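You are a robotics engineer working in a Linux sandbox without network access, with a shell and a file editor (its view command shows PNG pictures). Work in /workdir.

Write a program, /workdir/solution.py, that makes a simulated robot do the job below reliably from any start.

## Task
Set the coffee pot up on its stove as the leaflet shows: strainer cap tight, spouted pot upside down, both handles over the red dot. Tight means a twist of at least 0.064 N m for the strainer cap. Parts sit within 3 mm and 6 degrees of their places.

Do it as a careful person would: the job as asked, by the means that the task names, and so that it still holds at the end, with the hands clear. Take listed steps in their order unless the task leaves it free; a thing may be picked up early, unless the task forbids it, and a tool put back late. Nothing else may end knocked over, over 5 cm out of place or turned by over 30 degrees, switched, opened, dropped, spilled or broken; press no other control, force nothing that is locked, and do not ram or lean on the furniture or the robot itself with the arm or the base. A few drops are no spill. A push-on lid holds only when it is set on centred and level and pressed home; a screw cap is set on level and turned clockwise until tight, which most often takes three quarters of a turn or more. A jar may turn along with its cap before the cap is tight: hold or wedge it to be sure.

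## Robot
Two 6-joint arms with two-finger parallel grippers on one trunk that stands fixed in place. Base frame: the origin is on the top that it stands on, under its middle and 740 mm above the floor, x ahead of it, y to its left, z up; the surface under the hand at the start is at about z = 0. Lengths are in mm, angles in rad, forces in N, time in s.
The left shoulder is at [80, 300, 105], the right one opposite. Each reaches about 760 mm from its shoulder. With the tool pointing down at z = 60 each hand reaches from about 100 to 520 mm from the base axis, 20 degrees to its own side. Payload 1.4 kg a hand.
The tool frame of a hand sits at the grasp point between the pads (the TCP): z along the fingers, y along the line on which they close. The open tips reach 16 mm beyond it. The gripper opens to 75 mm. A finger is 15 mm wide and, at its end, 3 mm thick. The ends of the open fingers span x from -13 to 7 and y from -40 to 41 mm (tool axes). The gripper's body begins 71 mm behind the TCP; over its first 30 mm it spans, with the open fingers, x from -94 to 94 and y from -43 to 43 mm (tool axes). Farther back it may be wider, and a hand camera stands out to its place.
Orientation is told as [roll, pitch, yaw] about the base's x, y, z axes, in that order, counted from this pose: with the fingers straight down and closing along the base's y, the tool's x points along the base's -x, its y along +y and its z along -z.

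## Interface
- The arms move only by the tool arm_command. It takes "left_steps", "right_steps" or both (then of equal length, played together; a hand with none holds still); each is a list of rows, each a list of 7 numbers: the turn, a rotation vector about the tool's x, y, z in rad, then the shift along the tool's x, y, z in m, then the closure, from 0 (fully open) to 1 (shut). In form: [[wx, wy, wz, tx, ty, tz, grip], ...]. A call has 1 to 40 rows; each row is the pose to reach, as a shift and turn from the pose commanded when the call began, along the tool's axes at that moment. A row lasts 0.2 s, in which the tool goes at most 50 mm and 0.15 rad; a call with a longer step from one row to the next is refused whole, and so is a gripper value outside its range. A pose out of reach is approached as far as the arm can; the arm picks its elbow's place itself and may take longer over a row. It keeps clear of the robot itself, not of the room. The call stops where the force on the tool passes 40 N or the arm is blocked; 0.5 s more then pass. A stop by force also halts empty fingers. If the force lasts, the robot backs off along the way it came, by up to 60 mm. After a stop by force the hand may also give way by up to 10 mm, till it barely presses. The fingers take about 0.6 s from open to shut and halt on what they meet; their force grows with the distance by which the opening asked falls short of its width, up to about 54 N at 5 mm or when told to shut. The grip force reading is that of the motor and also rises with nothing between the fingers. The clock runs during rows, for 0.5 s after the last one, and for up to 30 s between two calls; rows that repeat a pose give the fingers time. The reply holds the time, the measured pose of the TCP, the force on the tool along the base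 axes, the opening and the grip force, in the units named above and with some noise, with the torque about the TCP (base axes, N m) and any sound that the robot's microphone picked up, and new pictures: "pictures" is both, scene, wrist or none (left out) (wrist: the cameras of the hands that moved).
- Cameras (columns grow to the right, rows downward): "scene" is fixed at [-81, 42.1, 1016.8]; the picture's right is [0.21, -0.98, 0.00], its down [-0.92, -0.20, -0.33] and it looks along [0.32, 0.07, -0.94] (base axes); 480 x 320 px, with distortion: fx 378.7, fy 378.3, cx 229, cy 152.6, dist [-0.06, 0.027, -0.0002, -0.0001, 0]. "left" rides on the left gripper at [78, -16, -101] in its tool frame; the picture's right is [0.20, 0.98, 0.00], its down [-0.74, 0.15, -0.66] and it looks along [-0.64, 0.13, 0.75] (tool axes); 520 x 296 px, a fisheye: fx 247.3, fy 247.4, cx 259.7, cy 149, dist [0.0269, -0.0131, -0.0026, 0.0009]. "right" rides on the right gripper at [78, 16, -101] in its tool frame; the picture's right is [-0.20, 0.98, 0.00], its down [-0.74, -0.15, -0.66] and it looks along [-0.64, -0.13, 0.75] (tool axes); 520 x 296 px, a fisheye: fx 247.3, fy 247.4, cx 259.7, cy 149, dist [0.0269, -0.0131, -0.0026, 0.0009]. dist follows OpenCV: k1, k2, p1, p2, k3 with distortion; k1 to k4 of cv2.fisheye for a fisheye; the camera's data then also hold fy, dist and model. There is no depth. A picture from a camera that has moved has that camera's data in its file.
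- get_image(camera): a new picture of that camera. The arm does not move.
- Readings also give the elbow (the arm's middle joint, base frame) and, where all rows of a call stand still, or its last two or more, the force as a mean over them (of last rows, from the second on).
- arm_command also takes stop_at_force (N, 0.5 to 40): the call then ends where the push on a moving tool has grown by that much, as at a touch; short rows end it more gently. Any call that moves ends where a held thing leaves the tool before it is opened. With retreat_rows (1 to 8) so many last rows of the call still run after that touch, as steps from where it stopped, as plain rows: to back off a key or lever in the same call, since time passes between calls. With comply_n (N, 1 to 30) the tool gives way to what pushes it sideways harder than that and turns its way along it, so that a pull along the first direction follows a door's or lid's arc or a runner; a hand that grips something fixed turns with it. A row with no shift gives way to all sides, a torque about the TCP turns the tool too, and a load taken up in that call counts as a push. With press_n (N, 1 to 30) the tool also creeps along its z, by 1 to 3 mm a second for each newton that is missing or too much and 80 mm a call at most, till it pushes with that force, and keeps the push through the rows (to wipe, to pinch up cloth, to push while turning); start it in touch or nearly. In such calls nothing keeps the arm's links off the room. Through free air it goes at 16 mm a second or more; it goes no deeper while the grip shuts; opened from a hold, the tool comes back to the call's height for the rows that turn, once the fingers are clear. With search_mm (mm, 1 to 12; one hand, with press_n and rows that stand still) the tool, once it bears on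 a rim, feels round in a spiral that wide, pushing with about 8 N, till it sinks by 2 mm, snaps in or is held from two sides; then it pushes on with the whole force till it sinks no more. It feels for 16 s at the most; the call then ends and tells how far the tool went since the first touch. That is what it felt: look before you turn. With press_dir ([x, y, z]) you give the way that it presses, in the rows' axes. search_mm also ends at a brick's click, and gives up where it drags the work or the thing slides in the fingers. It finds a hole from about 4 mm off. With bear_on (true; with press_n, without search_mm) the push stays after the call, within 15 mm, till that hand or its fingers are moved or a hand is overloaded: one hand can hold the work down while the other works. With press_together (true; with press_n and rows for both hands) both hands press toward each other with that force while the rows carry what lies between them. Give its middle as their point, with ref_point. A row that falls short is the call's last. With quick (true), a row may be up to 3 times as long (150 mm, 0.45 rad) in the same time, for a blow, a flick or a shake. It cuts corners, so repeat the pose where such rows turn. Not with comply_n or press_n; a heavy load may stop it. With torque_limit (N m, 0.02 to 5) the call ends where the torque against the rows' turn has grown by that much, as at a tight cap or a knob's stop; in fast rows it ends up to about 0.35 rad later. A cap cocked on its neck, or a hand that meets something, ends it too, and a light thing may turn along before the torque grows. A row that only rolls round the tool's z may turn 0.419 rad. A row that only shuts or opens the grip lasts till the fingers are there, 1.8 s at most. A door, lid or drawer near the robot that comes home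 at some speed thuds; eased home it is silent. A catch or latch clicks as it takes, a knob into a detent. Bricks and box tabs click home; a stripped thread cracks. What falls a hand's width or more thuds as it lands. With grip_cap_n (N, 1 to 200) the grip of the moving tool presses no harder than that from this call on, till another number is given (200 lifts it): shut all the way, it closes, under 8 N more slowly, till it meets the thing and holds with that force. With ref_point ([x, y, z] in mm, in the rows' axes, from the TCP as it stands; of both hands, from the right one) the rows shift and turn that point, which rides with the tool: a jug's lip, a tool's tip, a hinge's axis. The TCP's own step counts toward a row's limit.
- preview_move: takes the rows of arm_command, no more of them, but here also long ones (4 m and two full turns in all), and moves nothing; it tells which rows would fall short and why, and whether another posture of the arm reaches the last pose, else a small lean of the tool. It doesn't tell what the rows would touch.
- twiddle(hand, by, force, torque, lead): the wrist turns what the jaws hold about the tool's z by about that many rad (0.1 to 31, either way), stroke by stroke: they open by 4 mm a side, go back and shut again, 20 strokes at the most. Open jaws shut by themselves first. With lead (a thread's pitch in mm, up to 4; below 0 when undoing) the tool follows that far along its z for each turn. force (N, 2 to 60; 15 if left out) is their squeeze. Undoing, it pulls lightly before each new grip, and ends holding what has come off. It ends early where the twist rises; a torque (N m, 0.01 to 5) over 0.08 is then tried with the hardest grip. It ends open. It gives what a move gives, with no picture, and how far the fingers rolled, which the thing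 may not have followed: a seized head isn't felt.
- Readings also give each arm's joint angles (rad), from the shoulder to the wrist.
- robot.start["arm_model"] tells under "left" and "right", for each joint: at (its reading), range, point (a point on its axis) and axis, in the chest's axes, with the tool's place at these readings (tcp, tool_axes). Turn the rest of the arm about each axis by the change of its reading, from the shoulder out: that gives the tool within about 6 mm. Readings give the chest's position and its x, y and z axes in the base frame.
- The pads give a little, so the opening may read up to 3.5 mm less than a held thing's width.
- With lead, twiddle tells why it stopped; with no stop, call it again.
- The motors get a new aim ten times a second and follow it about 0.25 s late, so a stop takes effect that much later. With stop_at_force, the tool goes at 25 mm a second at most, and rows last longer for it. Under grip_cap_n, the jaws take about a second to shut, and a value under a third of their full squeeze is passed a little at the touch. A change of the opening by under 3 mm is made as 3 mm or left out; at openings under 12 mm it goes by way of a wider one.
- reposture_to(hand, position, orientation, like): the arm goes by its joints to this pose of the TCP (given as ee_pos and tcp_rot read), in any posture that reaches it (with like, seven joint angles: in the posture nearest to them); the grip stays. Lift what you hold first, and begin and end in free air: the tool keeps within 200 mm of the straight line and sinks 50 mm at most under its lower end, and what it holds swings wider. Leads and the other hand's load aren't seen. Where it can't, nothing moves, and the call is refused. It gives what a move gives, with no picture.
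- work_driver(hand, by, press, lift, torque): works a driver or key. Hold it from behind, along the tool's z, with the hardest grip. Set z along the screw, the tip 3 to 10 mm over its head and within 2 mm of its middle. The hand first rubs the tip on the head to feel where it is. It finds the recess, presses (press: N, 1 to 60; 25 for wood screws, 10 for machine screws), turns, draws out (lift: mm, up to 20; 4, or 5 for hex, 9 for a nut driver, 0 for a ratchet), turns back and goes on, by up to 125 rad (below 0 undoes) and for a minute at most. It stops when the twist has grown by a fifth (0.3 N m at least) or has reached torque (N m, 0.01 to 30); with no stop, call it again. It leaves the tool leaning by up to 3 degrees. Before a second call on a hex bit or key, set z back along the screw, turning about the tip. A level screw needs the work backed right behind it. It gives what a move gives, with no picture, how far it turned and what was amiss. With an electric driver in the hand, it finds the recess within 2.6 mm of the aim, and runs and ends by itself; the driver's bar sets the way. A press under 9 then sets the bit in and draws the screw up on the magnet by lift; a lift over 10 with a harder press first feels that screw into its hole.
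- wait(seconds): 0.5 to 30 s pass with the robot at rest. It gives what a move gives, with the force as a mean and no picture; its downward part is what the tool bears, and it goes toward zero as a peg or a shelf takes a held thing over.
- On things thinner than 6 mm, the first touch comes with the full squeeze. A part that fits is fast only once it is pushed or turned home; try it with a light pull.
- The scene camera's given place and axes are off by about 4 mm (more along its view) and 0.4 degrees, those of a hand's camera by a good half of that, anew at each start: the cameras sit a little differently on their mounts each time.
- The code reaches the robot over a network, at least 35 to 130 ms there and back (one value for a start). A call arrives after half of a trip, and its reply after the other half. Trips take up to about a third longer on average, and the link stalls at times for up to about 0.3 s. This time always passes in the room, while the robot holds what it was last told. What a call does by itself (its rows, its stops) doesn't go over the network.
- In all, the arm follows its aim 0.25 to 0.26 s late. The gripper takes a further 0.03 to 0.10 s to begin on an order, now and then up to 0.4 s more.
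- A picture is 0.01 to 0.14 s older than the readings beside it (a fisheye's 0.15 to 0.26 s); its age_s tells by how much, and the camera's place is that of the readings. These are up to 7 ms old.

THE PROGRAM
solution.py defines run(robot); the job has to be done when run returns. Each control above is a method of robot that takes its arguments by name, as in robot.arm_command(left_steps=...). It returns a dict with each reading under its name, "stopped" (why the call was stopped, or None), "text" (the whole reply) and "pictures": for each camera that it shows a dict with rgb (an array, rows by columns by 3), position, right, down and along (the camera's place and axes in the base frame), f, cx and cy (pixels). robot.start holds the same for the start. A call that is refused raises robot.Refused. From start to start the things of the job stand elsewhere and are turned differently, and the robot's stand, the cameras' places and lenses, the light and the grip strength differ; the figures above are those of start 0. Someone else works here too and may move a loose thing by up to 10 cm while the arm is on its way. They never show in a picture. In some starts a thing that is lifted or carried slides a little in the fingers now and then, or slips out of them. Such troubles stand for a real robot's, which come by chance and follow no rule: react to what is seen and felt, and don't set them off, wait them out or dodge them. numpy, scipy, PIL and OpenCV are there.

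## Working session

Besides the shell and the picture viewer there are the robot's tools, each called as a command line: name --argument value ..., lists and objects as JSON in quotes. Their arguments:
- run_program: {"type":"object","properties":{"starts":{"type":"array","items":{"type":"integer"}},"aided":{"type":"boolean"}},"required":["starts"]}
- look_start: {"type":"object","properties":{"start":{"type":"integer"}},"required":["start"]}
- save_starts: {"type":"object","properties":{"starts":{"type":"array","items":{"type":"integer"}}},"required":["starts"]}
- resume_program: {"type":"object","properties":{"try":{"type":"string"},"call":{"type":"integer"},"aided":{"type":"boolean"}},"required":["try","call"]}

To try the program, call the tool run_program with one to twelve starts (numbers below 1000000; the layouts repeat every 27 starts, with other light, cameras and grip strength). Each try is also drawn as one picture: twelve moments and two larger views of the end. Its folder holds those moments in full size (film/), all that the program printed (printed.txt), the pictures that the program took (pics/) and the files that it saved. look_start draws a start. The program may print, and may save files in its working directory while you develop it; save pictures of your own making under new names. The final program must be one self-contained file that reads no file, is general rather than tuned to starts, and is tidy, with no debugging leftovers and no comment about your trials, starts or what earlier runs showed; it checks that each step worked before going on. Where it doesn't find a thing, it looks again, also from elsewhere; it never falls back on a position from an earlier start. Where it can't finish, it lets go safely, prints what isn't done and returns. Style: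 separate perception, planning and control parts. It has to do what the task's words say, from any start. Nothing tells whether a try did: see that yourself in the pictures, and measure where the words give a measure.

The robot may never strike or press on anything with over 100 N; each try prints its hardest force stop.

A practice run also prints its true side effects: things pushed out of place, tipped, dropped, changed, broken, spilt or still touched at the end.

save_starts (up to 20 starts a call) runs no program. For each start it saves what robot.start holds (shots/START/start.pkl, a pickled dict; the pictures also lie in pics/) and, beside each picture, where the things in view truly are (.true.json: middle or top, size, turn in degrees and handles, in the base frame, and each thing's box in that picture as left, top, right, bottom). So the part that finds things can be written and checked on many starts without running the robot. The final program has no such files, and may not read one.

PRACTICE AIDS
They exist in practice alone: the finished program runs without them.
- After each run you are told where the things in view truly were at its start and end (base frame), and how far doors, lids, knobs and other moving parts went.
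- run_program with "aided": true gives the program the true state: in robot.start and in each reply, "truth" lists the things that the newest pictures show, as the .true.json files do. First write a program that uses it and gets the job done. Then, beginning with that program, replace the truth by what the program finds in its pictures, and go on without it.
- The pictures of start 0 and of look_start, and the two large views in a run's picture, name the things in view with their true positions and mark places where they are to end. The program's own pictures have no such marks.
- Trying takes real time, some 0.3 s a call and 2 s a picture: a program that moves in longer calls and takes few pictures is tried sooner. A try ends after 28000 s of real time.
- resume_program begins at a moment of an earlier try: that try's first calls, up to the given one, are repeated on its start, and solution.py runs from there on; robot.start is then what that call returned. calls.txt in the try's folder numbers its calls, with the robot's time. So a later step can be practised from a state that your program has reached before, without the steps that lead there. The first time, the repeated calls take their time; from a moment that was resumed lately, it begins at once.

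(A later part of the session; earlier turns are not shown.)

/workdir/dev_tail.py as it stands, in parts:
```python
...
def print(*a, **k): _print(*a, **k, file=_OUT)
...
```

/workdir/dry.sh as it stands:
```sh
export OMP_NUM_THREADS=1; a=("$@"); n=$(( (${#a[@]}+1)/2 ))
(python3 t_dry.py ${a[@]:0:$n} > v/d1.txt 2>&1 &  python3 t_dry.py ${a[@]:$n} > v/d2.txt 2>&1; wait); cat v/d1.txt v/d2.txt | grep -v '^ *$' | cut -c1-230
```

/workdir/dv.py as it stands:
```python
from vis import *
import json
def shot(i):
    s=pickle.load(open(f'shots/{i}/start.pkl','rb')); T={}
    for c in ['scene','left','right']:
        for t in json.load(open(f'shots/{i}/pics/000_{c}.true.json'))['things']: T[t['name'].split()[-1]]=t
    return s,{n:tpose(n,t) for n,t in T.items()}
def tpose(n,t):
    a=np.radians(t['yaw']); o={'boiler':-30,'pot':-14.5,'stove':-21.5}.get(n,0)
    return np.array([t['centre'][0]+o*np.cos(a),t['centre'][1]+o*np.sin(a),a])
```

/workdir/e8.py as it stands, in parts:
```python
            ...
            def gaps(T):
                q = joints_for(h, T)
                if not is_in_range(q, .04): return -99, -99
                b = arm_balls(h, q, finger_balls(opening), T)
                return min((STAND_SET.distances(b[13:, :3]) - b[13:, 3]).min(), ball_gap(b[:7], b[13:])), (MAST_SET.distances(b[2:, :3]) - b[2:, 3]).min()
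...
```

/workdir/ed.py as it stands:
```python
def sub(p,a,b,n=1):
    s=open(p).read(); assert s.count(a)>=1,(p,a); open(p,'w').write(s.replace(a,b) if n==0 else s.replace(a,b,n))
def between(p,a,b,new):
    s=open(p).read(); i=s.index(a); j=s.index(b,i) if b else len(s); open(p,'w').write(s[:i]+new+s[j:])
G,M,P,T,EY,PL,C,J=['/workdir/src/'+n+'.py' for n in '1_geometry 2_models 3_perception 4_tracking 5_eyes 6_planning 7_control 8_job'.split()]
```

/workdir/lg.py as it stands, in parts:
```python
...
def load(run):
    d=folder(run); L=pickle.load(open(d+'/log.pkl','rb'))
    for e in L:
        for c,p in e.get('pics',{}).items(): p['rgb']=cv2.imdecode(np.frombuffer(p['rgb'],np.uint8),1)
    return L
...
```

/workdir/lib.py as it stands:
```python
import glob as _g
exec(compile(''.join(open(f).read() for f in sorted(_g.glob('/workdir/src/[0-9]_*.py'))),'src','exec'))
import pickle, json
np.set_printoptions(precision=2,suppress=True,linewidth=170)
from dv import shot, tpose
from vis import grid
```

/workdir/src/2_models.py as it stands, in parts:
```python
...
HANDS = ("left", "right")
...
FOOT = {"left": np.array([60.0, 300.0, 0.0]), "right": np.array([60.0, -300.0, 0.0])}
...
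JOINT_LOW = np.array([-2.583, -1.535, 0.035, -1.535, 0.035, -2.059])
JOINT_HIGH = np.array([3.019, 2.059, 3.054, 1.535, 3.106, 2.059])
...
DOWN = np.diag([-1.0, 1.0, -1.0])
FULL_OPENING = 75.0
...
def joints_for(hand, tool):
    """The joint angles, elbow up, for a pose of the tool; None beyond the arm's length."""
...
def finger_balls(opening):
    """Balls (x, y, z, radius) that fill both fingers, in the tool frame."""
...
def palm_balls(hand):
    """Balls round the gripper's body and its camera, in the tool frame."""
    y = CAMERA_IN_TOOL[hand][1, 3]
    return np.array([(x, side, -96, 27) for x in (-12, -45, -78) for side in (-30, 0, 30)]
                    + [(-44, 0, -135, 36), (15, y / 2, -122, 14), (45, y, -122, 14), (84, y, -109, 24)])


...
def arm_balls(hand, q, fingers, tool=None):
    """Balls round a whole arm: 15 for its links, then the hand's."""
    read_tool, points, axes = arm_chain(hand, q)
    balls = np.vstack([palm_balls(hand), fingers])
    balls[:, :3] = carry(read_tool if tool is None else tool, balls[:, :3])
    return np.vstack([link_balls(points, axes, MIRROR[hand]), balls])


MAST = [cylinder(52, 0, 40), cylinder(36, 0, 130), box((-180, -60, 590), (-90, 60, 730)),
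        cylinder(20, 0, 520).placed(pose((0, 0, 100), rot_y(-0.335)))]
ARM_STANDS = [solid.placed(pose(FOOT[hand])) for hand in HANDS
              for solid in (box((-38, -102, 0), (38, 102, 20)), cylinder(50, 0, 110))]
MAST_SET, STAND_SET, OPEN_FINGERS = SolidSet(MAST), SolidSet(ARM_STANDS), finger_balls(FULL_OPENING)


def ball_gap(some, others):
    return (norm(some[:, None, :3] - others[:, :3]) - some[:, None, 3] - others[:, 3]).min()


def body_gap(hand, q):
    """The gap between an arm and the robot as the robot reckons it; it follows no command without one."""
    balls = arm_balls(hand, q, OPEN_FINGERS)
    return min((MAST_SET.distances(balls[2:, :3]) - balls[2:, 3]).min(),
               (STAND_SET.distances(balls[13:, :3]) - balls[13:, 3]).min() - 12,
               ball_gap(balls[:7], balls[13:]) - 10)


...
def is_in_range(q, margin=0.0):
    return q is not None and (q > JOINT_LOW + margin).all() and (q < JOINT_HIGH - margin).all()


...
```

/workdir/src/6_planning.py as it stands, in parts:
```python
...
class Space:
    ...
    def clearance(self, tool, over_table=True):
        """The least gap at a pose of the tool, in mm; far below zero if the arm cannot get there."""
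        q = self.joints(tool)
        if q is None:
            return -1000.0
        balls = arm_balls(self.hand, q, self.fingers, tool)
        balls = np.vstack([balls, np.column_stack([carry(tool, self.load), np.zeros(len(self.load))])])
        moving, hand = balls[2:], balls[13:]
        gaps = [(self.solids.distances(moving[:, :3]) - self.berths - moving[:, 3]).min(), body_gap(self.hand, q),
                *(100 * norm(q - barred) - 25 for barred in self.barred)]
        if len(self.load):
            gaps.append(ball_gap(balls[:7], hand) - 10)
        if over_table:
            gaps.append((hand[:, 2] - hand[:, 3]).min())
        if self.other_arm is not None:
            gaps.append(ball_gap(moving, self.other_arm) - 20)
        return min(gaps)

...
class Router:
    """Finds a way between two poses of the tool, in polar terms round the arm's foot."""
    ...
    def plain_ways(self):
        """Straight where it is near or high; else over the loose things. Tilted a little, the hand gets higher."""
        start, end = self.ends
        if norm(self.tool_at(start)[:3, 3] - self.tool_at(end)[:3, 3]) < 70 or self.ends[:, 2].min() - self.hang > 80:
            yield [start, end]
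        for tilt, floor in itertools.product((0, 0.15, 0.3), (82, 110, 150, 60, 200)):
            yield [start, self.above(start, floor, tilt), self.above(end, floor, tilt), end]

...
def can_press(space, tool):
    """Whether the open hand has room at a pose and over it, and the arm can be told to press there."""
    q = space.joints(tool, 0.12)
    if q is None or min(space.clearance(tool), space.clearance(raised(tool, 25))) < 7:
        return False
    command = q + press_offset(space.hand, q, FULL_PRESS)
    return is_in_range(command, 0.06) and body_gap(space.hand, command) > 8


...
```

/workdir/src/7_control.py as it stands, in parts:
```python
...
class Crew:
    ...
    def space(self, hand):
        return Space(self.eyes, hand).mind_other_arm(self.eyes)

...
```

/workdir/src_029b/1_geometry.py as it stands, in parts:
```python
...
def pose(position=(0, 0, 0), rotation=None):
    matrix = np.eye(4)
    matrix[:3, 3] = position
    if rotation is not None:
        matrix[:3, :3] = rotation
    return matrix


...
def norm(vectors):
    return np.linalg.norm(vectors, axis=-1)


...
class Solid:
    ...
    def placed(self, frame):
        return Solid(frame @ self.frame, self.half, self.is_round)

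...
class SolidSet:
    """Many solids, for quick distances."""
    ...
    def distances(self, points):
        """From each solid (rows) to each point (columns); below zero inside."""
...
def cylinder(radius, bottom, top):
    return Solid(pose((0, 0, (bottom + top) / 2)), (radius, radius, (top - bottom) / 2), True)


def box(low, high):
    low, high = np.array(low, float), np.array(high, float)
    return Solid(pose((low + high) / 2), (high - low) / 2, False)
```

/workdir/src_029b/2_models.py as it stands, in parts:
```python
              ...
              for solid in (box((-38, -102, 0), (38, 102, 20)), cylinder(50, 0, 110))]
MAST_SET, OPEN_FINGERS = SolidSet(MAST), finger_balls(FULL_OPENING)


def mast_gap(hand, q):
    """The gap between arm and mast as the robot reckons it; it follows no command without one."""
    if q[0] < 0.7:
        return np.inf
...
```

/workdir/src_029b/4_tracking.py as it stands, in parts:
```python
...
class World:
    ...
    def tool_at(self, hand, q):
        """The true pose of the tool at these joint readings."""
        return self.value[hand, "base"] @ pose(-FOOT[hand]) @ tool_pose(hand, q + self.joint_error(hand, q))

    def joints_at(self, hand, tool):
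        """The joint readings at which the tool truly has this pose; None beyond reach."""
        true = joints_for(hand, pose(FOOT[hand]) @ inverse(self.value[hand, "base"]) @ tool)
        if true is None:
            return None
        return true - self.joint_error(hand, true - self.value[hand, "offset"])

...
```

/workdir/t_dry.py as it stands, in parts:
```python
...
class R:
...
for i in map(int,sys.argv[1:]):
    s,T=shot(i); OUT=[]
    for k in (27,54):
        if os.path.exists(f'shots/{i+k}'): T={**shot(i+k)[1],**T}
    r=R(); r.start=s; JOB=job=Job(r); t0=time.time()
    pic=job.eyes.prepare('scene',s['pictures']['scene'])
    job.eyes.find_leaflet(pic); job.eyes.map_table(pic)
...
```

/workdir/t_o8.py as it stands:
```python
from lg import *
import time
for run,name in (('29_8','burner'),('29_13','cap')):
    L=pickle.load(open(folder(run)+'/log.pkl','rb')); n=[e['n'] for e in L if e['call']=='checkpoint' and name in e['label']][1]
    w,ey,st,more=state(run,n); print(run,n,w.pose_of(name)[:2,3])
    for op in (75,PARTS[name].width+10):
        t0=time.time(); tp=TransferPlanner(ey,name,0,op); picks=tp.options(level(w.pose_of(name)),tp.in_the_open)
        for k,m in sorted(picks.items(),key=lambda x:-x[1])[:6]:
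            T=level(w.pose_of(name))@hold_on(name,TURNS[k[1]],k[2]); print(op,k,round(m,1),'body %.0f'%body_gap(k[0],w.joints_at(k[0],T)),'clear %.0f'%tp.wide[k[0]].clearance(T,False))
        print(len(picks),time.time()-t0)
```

run_program --starts '[8]' --aided true

```text
start 8: the program ran to its end; ended at 116 s after 1205 calls; force stops 0; side effects: none; picture: runs/030_start8/film.png
truly, at the start (base frame, mm): spirit stove middle [226.0, 20.0, 34.0], turned 89.0 degrees; brass burner middle [138.0, 192.0, 12.0], turned -25.0 degrees; water boiler middle [361.0, -37.0, 30.0], turned 59.0 degrees; coffee basket middle [37.0, -115.0, 34.0], turned -170.0 degrees; spouted pot middle [244.0, 251.0, 30.0], turned -114.0 degrees; strainer cap middle [76.0, 99.0, 6.0], turned -5.0 degrees
truly, at the end (base frame, mm): spirit stove middle [226.0, 20.0, 34.0], turned 89.0 degrees; brass burner middle [138.0, 192.0, 12.0], turned -25.0 degrees; water boiler middle [361.0, -37.0, 30.0], turned 59.0 degrees; coffee basket middle [37.0, -115.0, 34.0], turned -170.0 degrees; spouted pot middle [244.0, 251.0, 30.0], turned -114.0 degrees; strainer cap middle [76.0, 99.0, 6.0], turned -5.0 degrees
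END ['the burner in its ring'] 0 troubles
```

```bash
cd /workdir && cat > t_keep4.py <<'E'
from lib import *
import re,collections
P=pickle.load(open('runs/030_start8/probe.pkl','rb'))
D=[]; cnt=collections.Counter()
for h,T,op,t in P:
    if T is None: cnt['ref']+=1; continue
    m=re.search(r'\(row (\d+): ([^;]*); short by ([\d.]+)',t)
    if not m: cnt['free']+=1; D.append((h,op,T[-1],'free')); continue
    k=int(m.group(1))-1; cnt[m.group(2),k>=13]+=1
    if k>=13 and 'meet' in m.group(2):
        D.append((h,op,T[k-1],'free')); D.append((h,op,T[k],m.group(2)[19:]))
print(cnt); pickle.dump(D,open('keep.pkl','wb'))
plate=SolidSet(ARM_STANDS[::2]); col=SolidSet(ARM_STANDS[1::2])
def feats(h,op,T):
    q=joints_for(h,T); out=[]
    for o in (op,75):
        b=arm_balls(h,q,finger_balls(o),T)
        out+=[(plate.distances(b[13:,:3])-b[13:,3]).min(),(col.distances(b[13:,:3])-b[13:,3]).min(),ball_gap(b[:7],b[13:])]
    return out
F=np.array([feats(*d[:3]) for d in D]); W=np.array([d[3] for d in D]); own=np.array([d[2][1,3]*FOOT[d[0]][1]>0 for d in D]); op=np.array([d[1] for d in D])
import cv2
im=np.full((900,1350,3),255,np.uint8)
for r,sel in enumerate((own,~own)):
  for c,(a,b,o) in enumerate(((3,4,75),(3,4,58),(5,4,None))):
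    ox,oy=c*450+70,r*450+380
    for v in range(-10,61,10): cv2.line(im,(ox+v*6,oy+60),(ox+v*6,oy-360),(0,0,0) if v==0 else (210,)*3); cv2.line(im,(ox-60,oy-v*6),(ox+360,oy-v*6),(0,0,0) if v==0 else (210,)*3)
    for f,w,k in zip(F[sel],W[sel],op[sel]):
        if o in (None,k) and (o or f[3]>22): cv2.circle(im,(int(ox+min(f[a],60)*6),int(oy-min(f[b],60)*6)),2,{'free':(0,170,0),'the other arm':(255,0,0)}.get(w,(0,0,255)),-1)
cv2.imwrite('v/a.png',im)
E
python3 t_keep4.py
```

```text
Counter({('joint 4 at its end (1 is at the shoulder)', False): 389, 'free': 340, ("the arm would meet the robot's body", True): 243, ("the arm would meet the robot's body", False): 127, ('the arm would meet the other arm', False): 42, ('joint 4, 6 at its end (1 is at the shoulder)', False): 27, ('joint 6 at its end (1 is at the shoulder)', False): 16, ('the arm would meet the other arm', True): 14, ('joint 1 at its end (1 is at the shoulder)', False): 2})
```

View /workdir/v/a.png

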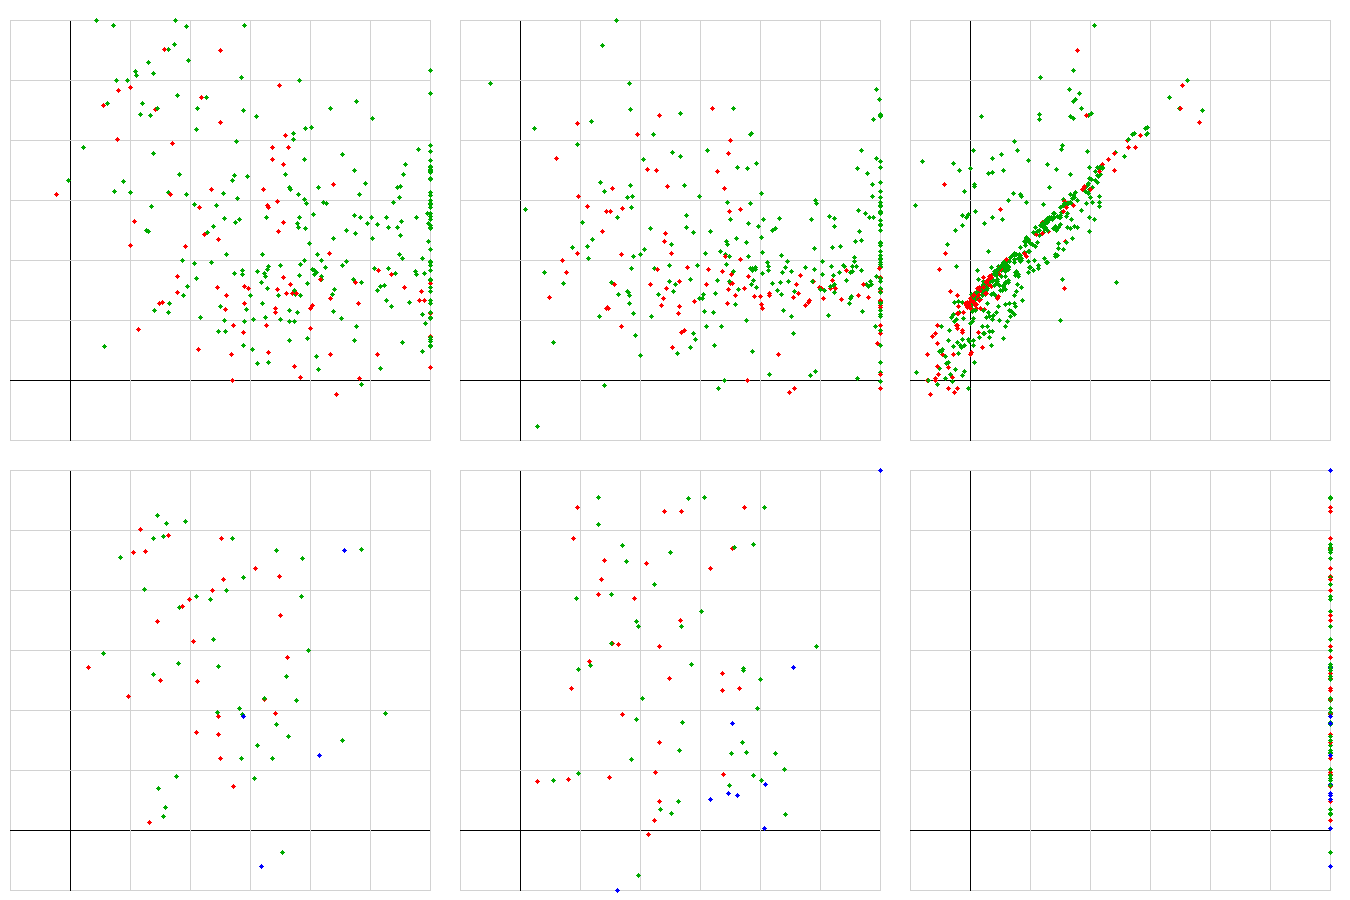

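```bash
cd /workdir && cat > t_keep5.py <<'E'
from lib import *
from scipy.optimize import minimize, differential_evolution
D=pickle.load(open('keep.pkl','rb'))
B=[];Y=[]
for h,op,T,w in D:
    if w=='the other arm': continue
    f=FOOT['left' if T[1,3]>0 else 'right']
    b=arm_balls(h,joints_for(h,T),finger_balls(75),T)[15:]; b2=arm_balls(h,joints_for(h,T),finger_balls(op),T)[15:]
    for x in (b,b2): x[:,:3]-=f; x[:,1]*=-np.sign(f[1])
    B.append([b,b2]); Y.append(w!='free')
B=np.array(B);Y=np.array(Y); print(B.shape,Y.sum())
def boxd(b,lo,hi):
    e=np.maximum(np.array(lo)-b[...,:3],b[...,:3]-np.array(hi)); return (norm(np.maximum(e,0))+np.minimum(e.max(-1),0)-b[...,3]).min(-1)
def cyld(b,r,h,x=0):
    e=np.stack([np.hypot(b[...,0]-x,b[...,1])-r,b[...,2]-h],-1); return (norm(np.maximum(e,0))+np.minimum(e.max(-1),0)-b[...,3]).min(-1)
def loss(g): return np.mean(np.minimum(np.maximum(np.where(Y,g,-g),0),8))
def rep(name,f,x0):
    r=minimize(lambda p:loss(f(p)),x0,method='Nelder-Mead',options={'maxfev':500,'initial_simplex':np.vstack([x0,x0+12*np.eye(len(x0))])}); g=f(r.x)
    print(name,r.x.round(0),'loss %.2f'%r.fun,'hit gaps',np.percentile(g[Y],[5,50,90,97,100]).round(0),'free gaps',np.percentile(g[~Y],[0,3,10]).round(0),flush=True); return g
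for k in (0,1):
    b=B[:,k]
    rep('box',lambda p:boxd(b,(-p[0],-p[1],-50),(p[2],p[1],p[3]))-p[4],np.array([38,102,38,66,5.]))
    rep('box+cyl',lambda p:np.minimum(boxd(b,(-p[0],-p[1],-50),(p[2],p[1],p[3])),cyld(b,p[5],p[6]))-p[4],np.array([38,102,38,60,5.,45,110]))
E
python3 t_keep5.py
```

```text
(840, 2, 103, 4) 243
box [ 42. 114.  48.  62.  -8.] loss 1.49 hit gaps [-7.  3. 36. 42. 64.] free gaps [-14.  -5.  -2.]
box+cyl [ 15. 111.  40.  59.  -5.  68. 107.] loss 1.13 hit gaps [-10.   0.   5.   9.  19.] free gaps [-23.  -9.  -4.]
box [ 22. 111.  50.  61.  -7.] loss 1.54 hit gaps [-9.  4. 36. 44. 63.] free gaps [-12.  -5.  -1.]
box+cyl [ 40. 111.  50.  61.  -7.  57. 119.] loss 1.44 hit gaps [-9.  3. 20. 23. 31.] free gaps [-14.  -6.  -2.]
```

```bash
cd /workdir && cat >> t_keep5.py <<'E'
E
python3 - <<'E'
s=open('/workdir/t_keep5.py').read()
s=s[:s.index('for k in (0,1):')]+'''
own=np.array([d[2][1,3]*FOOT[d[0]][1]>0 for d in D if d[3]!='the other arm']); OP=np.array([d[1] for d in D if d[3]!='the other arm'])
for k in (0,1):
  b=B[:,k]
  for x0 in ([35,104,35,55,62,105],[38,102,38,50,55,125]):
    g=rep('box+cyl',lambda p:np.minimum(boxd(b,(-p[0],-p[1],-50),(p[2],p[1],p[3])),cyld(b,p[4],p[5])),np.array(x0,float))
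  for nm,s_ in (('own',own),('other',~own),('75',OP==75),('58',OP==58)): print('  ',nm,np.percentile(g[Y&s_],[5,50,90,100]).round(0),np.percentile(g[~Y&s_],[0,3,10]).round(0))
b=B[:,0]
gb=boxd(b,(-36,-104,-50),(36,104,54)); gc=cyld(b,63,105); g=np.minimum(gb,gc)
for i in np.argsort(-np.where(Y,g,-g))[:24]:
    e=np.maximum(np.array((-36,-104,-50))-b[i,:,:3],b[i,:,:3]-np.array((36,104,54))); d=norm(np.maximum(e,0))+np.minimum(e.max(-1),0)-b[i,:,3]; d2=np.hypot(np.maximum(np.hypot(b[i,:,0],b[i,:,1])-63,0),np.maximum(b[i,:,2]-105,0))-b[i,:,3]
    j=(d if gb[i]<gc[i] else d2).argmin(); print(Y[i],own[i],OP[i],'box %.0f cyl %.0f'%(gb[i],gc[i]),'ball',j,np.vstack([palm_balls('left'),finger_balls(75)])[j].round(0),b[i,j,:3].round(0))
'''
open('/workdir/t_keep5.py','w').write(s)
E
python3 t_keep5.py
```

```text
(840, 2, 103, 4) 243
box+cyl [ 36. 106.  35.  55.  64. 104.] loss 1.15 hit gaps [-11.   0.   5.   8.  19.] free gaps [-23.  -9.  -4.]
box+cyl [ 33. 106.  36.  55.  50. 133.] loss 1.38 hit gaps [-8.  3. 15. 17. 18.] free gaps [-13.  -5.  -2.]
   own [-6.  5. 15. 18.] [-13.  -5.  -1.]
   other [-10.  -1.   4.   7.] [-12.  -7.  -4.]
   75 [-8.  2. 14. 17.] [-13.  -5.  -1.]
   58 [-7.  3. 15. 18.] [-9. -5. -2.]
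box+cyl [ 33. 106.  43.  55.  61. 103.] loss 1.46 hit gaps [-10.   2.  13.  15.  21.] free gaps [-16.  -8.  -4.]
box+cyl [  1. 105.  43.  55.  49. 149.] loss 1.44 hit gaps [-9.  2. 20. 24. 28.] free gaps [-12.  -6.  -2.]
   own [-8.  5. 20. 28.] [-11.  -6.  -2.]
   other [-10.  -1.   6.  18.] [-12.  -7.  -4.]
   75 [-9.  1. 13. 19.] [-12.  -7.  -3.]
   58 [-9.  5. 22. 28.] [-10.  -6.  -2.]
False True 58 box 4 cyl -22 ball 82 [  0.  47. -40.  10.] [60. -7. 47.]
True True 75 box 43 cyl 20 ball 35 [  5. -40.   0.   3.] [82. 23. 47.]
False False 58 box 3 cyl -19 ball 102 [ -4.  51. -70.  14.] [ 26.  51. 100.]
False False 75 box 17 cyl -15 ball 101 [ -4. -51. -70.  14.] [ 38.  46. 103.]
False True 75 box -15 cyl 2 ball 12 [  84.  -16. -109.   24.] [-43. 106.  60.]
False True 58 box -1 cyl -14 ball 12 [  84.  -16. -109.   24.] [29. 66. 77.]
True True 58 box 24 cyl 14 ball 12 [  84.  -16. -109.   24.] [ 47.  66. 139.]
False True 58 box 10 cyl -14 ball 12 [  84.  -16. -109.   24.] [ 70. -21.  40.]
False True 58 box 3 cyl -13 ball 12 [  84.  -16. -109.   24.] [ 28. -69.  81.]
False True 58 box 22 cyl -13 ball 12 [  84.  -16. -109.   24.] [ 38.  64. 100.]
True True 75 box 42 cyl 12 ball 92 [ -3.  50. -55.  13.] [87. -5. 98.]
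True True 75 box 24 cyl 12 ball 12 [  84.  -16. -109.   24.] [ 57.  50. 138.]
False True 75 box 29 cyl -11 ball 12 [  84.  -16. -109.   24.] [ 67. -36. 102.]
False True 75 box 18 cyl -11 ball 12 [  84.  -16. -109.   24.] [-10.  75.  96.]
False True 58 box 35 cyl -11 ball 12 [  84.  -16. -109.   24.] [-10.  73. 113.]
True True 58 box 68 cyl 11 ball 12 [  84.  -16. -109.   24.] [ 78. -14. 136.]
False False 75 box -10 cyl 25 ball 12 [  84.  -16. -109.   24.] [ 33. 107.  67.]
False False 58 box 14 cyl -10 ball 102 [ -4.  51. -70.  14.] [ 53.  39. 105.]
False True 75 box 9 cyl -10 ball 12 [  84.  -16. -109.   24.] [65. 41. 70.]
False True 75 box 25 cyl -10 ball 12 [  84.  -16. -109.   24.] [-64.  35. 116.]
True True 75 box 9 cyl 34 ball 72 [  2.  45. -29.   7.] [  1. 118.  62.]
True True 75 box 9 cyl 9 ball 18 [ 5. 39. 14.  2.] [47. 63. 39.]
False True 58 box 11 cyl -9 ball 102 [ -4.  51. -70.  14.] [67. -2. 74.]
True True 58 box 9 cyl 23 ball 17 [  5. -39.  14.   2.] [47. 80. 54.]
```

```bash
cd /workdir && cat > /tmp/p3.py <<'E'
from ed import *
between(M,'MAST_SET, STAND_SET','def ball_gap','''MAST_SET, OPEN_FINGERS = SolidSet(MAST), finger_balls(FULL_OPENING)
STAND_BOUNDS = SolidSet([solid.placed(pose(FOOT[hand])) for hand in HANDS
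                         for solid in (box((-29, -99, 0), (29, 99, 48)), cylinder(52, 0, 118))])


''')
sub(M,'''               (STAND_SET.distances(balls[13:, :3]) - balls[13:, 3]).min() - 12,
               ball_gap(balls[:7], balls[13:]) - 10)''','''               (STAND_BOUNDS.distances(balls[13:, :3]) - balls[13:, 3]).min(), ball_gap(balls[:7], balls[13:]))''')
sub(PL,'''        if len(self.load):
            gaps.append(ball_gap(balls[:7], hand) - 10)
''','''        if len(self.load):
            gaps.append(ball_gap(balls[:7], balls[-len(self.load):]) - 10)
''')
sub(PL,'body_gap(space.hand, command) > 8','body_gap(space.hand, command) > 12')
s=open('/workdir/t_dry.py').read()
s=s.replace("    pic=job.eyes.prepare","""    if i>=100:
        rnd=np.random.default_rng(i)
        for h in HANDS:
            w=job.world; w.value[h,'offset']=rnd.normal(size=6)*[.015,.015,.015,.03,.03,.03]; a=pose(FOOT[h]+(300,0,90),DOWN)
            w.value[h,'base']=pose(a[:3,3]-w.tool_at(h,joints_for(h,a))[:3,3]+rnd.normal(size=3)*2)@w.value[h,'base']
    pic=job.eyes.prepare""").replace("s,T=shot(i); OUT=[]","s,T=shot(i%100); OUT=[]").replace("shots/{i+k}'): T={**shot(i+k)","shots/{i%100+k}'): T={**shot(i%100+k)")
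open('/workdir/t_dry.py','w').write(s)
E
python3 /tmp/p3.py; python3 t_o8.py; time ./dry.sh 8 13 14 18 21 7 25 4 108 113 114 118 121 107 125 104
```

```text
29_8 22 [135.095 189.241]
75 ('right', 13, 0.38) 11.2 body 10 clear 8
75 ('right', 14, 0.52) 9.6 body 20 clear 7
75 ('right', 14, 0.38) 9.2 body 7 clear 7
75 ('right', 14, 0.68) 8.3 body 23 clear 7
4 0.7669723033905029
54 ('right', 13, 0.38) 11.2 body 10 clear 8
54 ('right', 14, 0.52) 8.6 body 20 clear 5
54 ('right', 14, 0.38) 8.3 body 7 clear 5
54 ('right', 14, 0.68) 7.2 body 23 clear 5
54 ('left', 22, 0.38) 6.3 body 5 clear 5
54 ('left', 4, 0.12) 5.5 body 4 clear 4
9 0.7767102718353271
29_13 91 [  7.453 171.823]
75 ('right', 6, 0.38) 14.0 body 27 clear 20
75 ('left', 20, -0.15) 13.5 body 22 clear 17
75 ('left', 20, 0.0) 12.6 body 18 clear 12
75 ('right', 5, 0.38) 11.4 body 16 clear 14
75 ('left', 20, -0.3) 11.2 body 21 clear 17
75 ('left', 19, 0.0) 11.2 body 14 clear 10
21 0.7933440208435059
61 ('right', 6, 0.38) 14.0 body 27 clear 20
61 ('left', 20, 0.0) 12.6 body 18 clear 12
61 ('left', 20, -0.15) 12.3 body 22 clear 15
61 ('right', 5, 0.38) 11.2 body 16 clear 14
61 ('left', 28, 0.0) 11.0 body 10 clear 8
61 ('left', 19, 0.0) 10.6 body 14 clear 8
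21 0.7766447067260742
 8 st(225,  -1) 10s  bur:r0.38/33 boi:r0.12/34 bas:l0.25/27 cap:r0.12/29 [screw r l0.25 15] pot:l0.38/29
13 st(305, 168) 8s  bur:l0.38/34 boi:l0.12/34 bas:l0.38/30 cap:l0.12/27 [screw l l0.25 16] pot:l0.38/27
14 st(355,-102) 16s  
    route left m12 [ -0.83 453.88 117.94  -0.91   0.4 ] c38 (solid 21/28 at [ 60. 300.  55.] ball 2: 38) -> [ -1.74 446.01  98.96   0.64   0.38] c9 (solid 19/28 at [-85.   0. 346.] ball 10: 13)
    route left m6 [ -0.83 453.88 117.94  -0.91   0.4 ] c38 (solid 21/28 at [ 60. 300.  55.] ball 2: 38) -> [ -1.74 446.01  98.96   0.64   0.38] c7 (solid 19/28 at [-85.   0. 346.] ball 10: 13)
    !!Setback: the left arm finds no clear way
 bur:r0.25/35 boi:r0.25/32 bas:r0.38/30 cap:r0.25/31 [screw r l0.25 14] pot:r0.38/27
18 st(198,  31) 8s  bur:l0.38/34 boi:l0.12/34 bas:l0.38/30 cap:l0.12/27 [screw l l0.25 16] pot:r0.38/30
21 st(152,  67) 20s  (noview l cap) (noview l cap) bur:r0.38/34 boi:l0.12/34 bas:l0.38/30 cap:l-0.15/22 [screw l l0.25 16] pot:r0.38/25
 7 st(178, -13) 8s  bur:r0.38/34 boi:l0.12/34 bas:r0.38/30 cap:l0.25/31 [screw l l0.25 15] pot:r0.25/27
25 st(239, 179) 8s  bur:l0.52/29 boi:l0.12/30 bas:l0.38/30 cap:l0.25/31 [screw l l0.25 15] pot:l0.38/30
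 4 st(122,-119) 15s  bur:l0.38/34 boi:l0.25/31 bas:l0.38/28 cap:l0.38/28 [screw r l0.25 13] pot:r0.38/22
108 st(225,  -1) 9s  bur:r0.38/32 boi:r0.12/32 bas:r0.38/27 cap:r0.25/28 [screw r l0.25 13] pot:l0.38/28
113 st(305, 168) 17s  bur:l0.38/34 boi:l0.12/32 bas:l0.38/30 cap:l-0.15/28 
    route left m12 [ -1.98 140.49  44.5   -0.7   -0.15] c2 (solid 19/27 at [ 60. 300.  10.] ball 32: 19) -> [ -1.04 321.21  44.5    2.09  -0.15] c15 (solid 10/27 at [305. 168. 117.] ball 22: 23)
    route left m6 [ -1.98 140.49  44.5   -0.7   -0.15] c2 (solid 19/27 at [ 60. 300.  10.] ball 32: 19) -> [ -1.04 321.21  44.5    2.09  -0.15] c15 (solid 10/27 at [305. 168. 117.] ball 22: 23)
    !!Setback: the left arm finds no clear way
 cap:l0.25/36 [screw l l0.38 15] pot:l0.52/25
114 st(355,-102) 7s  bur:r0.38/31 boi:r0.25/32 bas:r0.38/30 cap:r0.25/31 [screw r l0.25 14] pot:r0.38/28
118 st(198,  31) 13s  (noview l cap) (noview l cap) bur:l0.38/34 boi:l0.12/34 bas:l0.38/30 cap:l-0.15/25 
    route left m12 [ -0.95 123.04  44.5    0.92  -0.15] c1 (solid 19/27 at [ 60. 300.  10.] ball 33: 23) -> [ -1.1  300.42 169.2   -2.06  -0.15] c6 (solid 11/27 at [198.  32. 125.] ball 29: 19)
 {1.1s} [screw l l0.25 15] pot:r0.38/30
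121 st(152,  67) 19s  (noview l cap) (noview l cap) bur:r0.38/34 boi:l0.12/33 bas:l0.38/30 cap:l-0.15/22 [screw l l0.25 15] pot:r0.25/32 pot:l0.38/27
107 st(178, -13) 8s  bur:r0.38/34 boi:l0.12/34 bas:r0.38/30 cap:l0.25/31 [screw l l0.25 14] pot:r0.25/29
125 st(239, 179) 9s  bur:l0.52/29 boi:l0.25/32 boi:l0.12/32 bas:l0.38/28 cap:l0.25/29 [screw l l0.38 13] pot:l0.38/29
104 st(122,-119) 16s  bur:l0.38/34 boi:l0.25/30 bas:l0.38/28 cap:l0.38/28 [screw r l0.12 13] pot:r0.38/23 (noview r pot) (noview r pot) (noview r pot)
real	1m38.731s
user	3m10.084s
sys	0m0.171s
```

```bash
cd /workdir && sed -i "s/        t='\\\\n    route/        pickle.dump((s,a,b),open('v\/route%d.pkl'%i,'wb'))\n&/" t_dry.py && ./dry.sh 113 118 | cut -c1-100 && cat > t_way.py <<'E'
from lib import *
sp,a,b=pickle.load(open('v/route%s.pkl'%__import__('sys').argv[1],'rb')); R=Router(sp,a,b,6); print(R.ends,R.end_gaps)
def terms(p):
    T=R.tool_at(p); q=sp.world.joints_at(sp.hand,T)
    if q is None: return 'X'
    if not is_in_range(q,.04): return 'J%d'%np.argmin(np.minimum(q-JOINT_LOW,JOINT_HIGH-q))
    c=sp.clearance(T); bb=arm_balls(sp.hand,q,OPEN_FINGERS)
    return '%d%s'%(c,'' if abs(c-body_gap(sp.hand,q))>.01 else 's' if abs(c-ball_gap(bb[:7],bb[13:]))<.01 else 'b')
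for way in R.plain_ways():
    print([ (p[1:3].round(0).astype(int).tolist()) for p in way[1:3]],' | '.join(' '.join(terms(p) for p in R.between(a,b)[::2]) for a,b in zip(way,way[1:])))
E
python3 t_way.py 113 | cut -c1-200; python3 t_way.py 118 | cut -c1-200
```

```text
113 st(305, 168) 16s  bur:l0.38/34 boi:l0.12/32 bas:l0.38/30 cap:l-0.15/28 
    route left m12 [ -1.98 140.49  44.5   -0.7   -0.15] c2 (solid 19/27 at [ 60. 300.  10.] ball 32:
    route left m6 [ -1.98 140.49  44.5   -0.7   -0.15] c2 (solid 19/27 at [ 60. 300.  10.] ball 32: 
    !!Setback: the left arm finds no clear way
 cap:l0.25/36 [screw l l0.38 15] pot:l0.52/25
118 st(198,  31) 12s  (noview l cap) (noview l cap) bur:l0.38/34 boi:l0.12/34 bas:l0.38/30 cap:l-0.1
    route left m12 [ -0.95 123.04  44.5    0.92  -0.15] c1 (solid 19/27 at [ 60. 300.  10.] ball 33:
 {1.0s} [screw l l0.25 15] pot:r0.38/30
[[ -1.975 140.493  44.498  -0.695  -0.15   -0.   ]
 [ -1.045 321.209  44.498   2.092  -0.15   -0.   ]] [ 1.424 14.   ]
[[140, 111], [321, 111]] 4 19 18 | 4 -17 -27 -18 -20 -22 -7 -4 8 16 23 37 40 48 50 50 50 50 50 | 46 33 25
[[10, 139], [321, 139]] -3 5s -13s -32s J3 J3 J3 | J3 J3 J3 J3 J3 J3 J3 J3 J3 J3 J3 J3 J3 J3 51 51 51 51 51 51 51 51 | 50 48 34 26
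[[10, 179], [191, 179]] -1 8s -8s J3 J3 J3 J3 J3 | J3 J3 J3 J3 J3 J3 J3 J3 J3 J3 J3 J3 J3 J3 J3 J3 J3 J3 J3 | J3 47 42 28 20 18 19 21
[[140, 89], [321, 89]] 4 19 | 5 -18 -32 -25 -21 -27 -22 -16 -1 6 18 27 34 41 50 50 50 48 43 | 33 26
[[10, 229], [191, 229]] 0 11s -2s J3 J3 J3 J3 J3 J3 J3 | J3 J3 J3 J3 J3 J3 J3 J3 J3 J3 J3 J3 J3 J3 J3 J3 J3 J3 J3 | J3 J3 J3 49 45 31 26 24 22 15
[[140, 111], [321, 111]] 4 21 25 | 19 5 0 2 -6 -12 -2 1 9 16 21 33 26 29 43 50 50 50 50 | 50 41 25
[[10, 139], [321, 139]] -3 3s -14s -31s J3 J3 J3 | J3 J3 J3 J3 J3 J3 J3 J3 21s 35s 47 49 49 50 51 47 47 51 51 51 51 50 | 50 50 45 32 15
[[10, 179], [191, 179]] -1 7s -9s -25s J3 J3 J3 J3 | J3 J3 J3 J3 J3 J3 J3 J3 J3 J3 J3 J3 J3 J3 J3 J3 J3 J3 J3 | J3 J3 49 35 25 22 22 22
[[140, 89], [321, 89]] 3 16 27 | 17 2 -5 -5 -7 -16 -13 -10 1 6 14 28 20 22 36 50 50 50 50 | 47 31 15
[[10, 229], [191, 229]] 0 11s -3s J3 J3 J3 J3 J3 J3 J3 | J3 J3 J3 J3 J3 J3 J3 J3 J3 J3 J3 J3 J3 J3 J3 J3 J3 J3 J3 | J3 J3 J3 J3 50 37 30 28 24 15
[[140, 111], [321, 111]] 3 17 28s 30s | 33s 26s 20s 18s 10 -1 2 6 12 16 19 30 14 11 24 49 50 50 49 | 49 49 31 15
[[140, 139], [191, 139]] 4 20 29 31s 36s | 37s 26s 16s 11s 11s 16s 26s 39s 44 45 45 45 46 46 46 J3 J3 J3 | J3 49 35 25 22 22 21
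[[10, 179], [191, 179]] -2 8s -7s -21s J3 J3 J3 J3 J3 | J3 J3 J3 J3 J3 J3 J3 J3 J3 J3 J3 J3 J3 J3 J3 J3 J3 J3 J3 | J3 J3 50 46 33 28 27 24 15
[[140, 89], [321, 89]] 3 11 24 | 23s 15s 9s 8s 7 -4 -5 -6 3 6 10 23 10 4 17 31 50 50 49 | 46 33 21
[[10, 229], [191, 229]] 0 11s -1s -14s J3 J3 J3 J3 J3 J3 | J3 J3 J3 J3 J3 J3 J3 J3 J3 J3 J3 J3 J3 J3 J3 J3 J3 J3 J3 | J3 J3 J3 J3 50 47 35 31 28 23
[[ -0.95  123.037  44.498   0.915  -0.15    0.   ]
 [ -1.102 300.418 169.198  -2.057  -0.15    0.   ]] [0.155 5.026]
[[123, 111], [300, 169]] 3 21s 19s | 27s 39 36s 28 26 29s J3 J3 J3 J3 J3 J3 J3 -3 0 3 | 6
[[-7, 139], [300, 169]] -3 -2s -18s -29s J3 J3 J3 | J3 J3 J3 J3 J3 J3 J3 J3 J3 J3 J3 J3 J3 J3 J3 J3 1 3 4 | 6
[[-7, 179], [170, 179]] -1 0s -14s J3 J3 J3 J3 J3 | J3 J3 J3 J3 J3 J3 J3 J3 J3 J3 J3 J3 J3 J3 J3 J3 | J3 J3 J3 9 7 6
[[123, 89], [300, 169]] 3 21s | 28s 23 28 16 12 17 20 18 15 12 7 0 -5 -6 -1 3 | 6
[[-7, 229], [170, 229]] 0 2s -10s J3 J3 J3 J3 J3 J3 J3 | J3 J3 J3 J3 J3 J3 J3 J3 J3 J3 J3 J3 J3 J3 J3 J3 | J3 J3 J3 J3 J3 10
[[123, 111], [170, 169]] 3 18s 18s | 23s 28 18s 9s 6s 9s 20s 36s 45 J3 J3 J3 J3 J3 J3 | J3 J3 J3 5 4 6
[[-7, 139], [170, 169]] -3 -3s -18s -29s J3 J3 J3 | J3 J3 J3 J3 J3 J3 J3 J3 J3 J3 J3 J3 J3 J3 J3 J3 | J3 J3 J3 5 4 6
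[[-7, 179], [170, 179]] -1 0s -15s -28 J3 J3 J3 J3 | J3 J3 J3 J3 J3 J3 J3 J3 J3 J3 J3 J3 J3 J3 J3 J3 | J3 J3 J3 J3 7 6
[[123, 89], [170, 169]] 2 16 17s | 23s 28s 14s 4s 0s 4s 15s 32s 43s 43s J3 J3 J3 J3 J3 | J3 J3 J3 5 4 6
[[-7, 229], [170, 229]] 0 2s -10s J3 J3 J3 J3 J3 J3 J3 | J3 J3 J3 J3 J3 J3 J3 J3 J3 J3 J3 J3 J3 J3 J3 J3 | J3 J3 J3 J3 J3 J3 6
[[123, 111], [170, 169]] 3 16s 16s 18s | 23s 29 16s 4s 0s 4s 17s 35s 41 42 J3 J3 J3 J3 J3 | J3 J3 J3 J3 4 5
[[138, 139], [170, 169]] 4 21 25s 30s 37s | 40 40 28s 16s 12s 17s 29s 43 43 J3 J3 J3 J3 J3 | J3 J3 J3 J3 4 5
[[-7, 179], [170, 179]] -1 0s -14s -26s J3 J3 J3 J3 J3 | J3 J3 J3 J3 J3 J3 J3 J3 J3 J3 J3 J3 J3 J3 J3 J3 | J3 J3 J3 J3 J3 5
[[123, 89], [170, 169]] 2 12 13s | 19s 24s 11s 1s -3s 0s 13s 32s 41 42 42 J3 J3 J3 J3 | J3 J3 J3 J3 4 5
[[-7, 229], [170, 229]] 0 2s -9s -20s J3 J3 J3 J3 J3 J3 | J3 J3 J3 J3 J3 J3 J3 J3 J3 J3 J3 J3 J3 J3 J3 J3 | J3 J3 J3 J3 J3 J3 6
```

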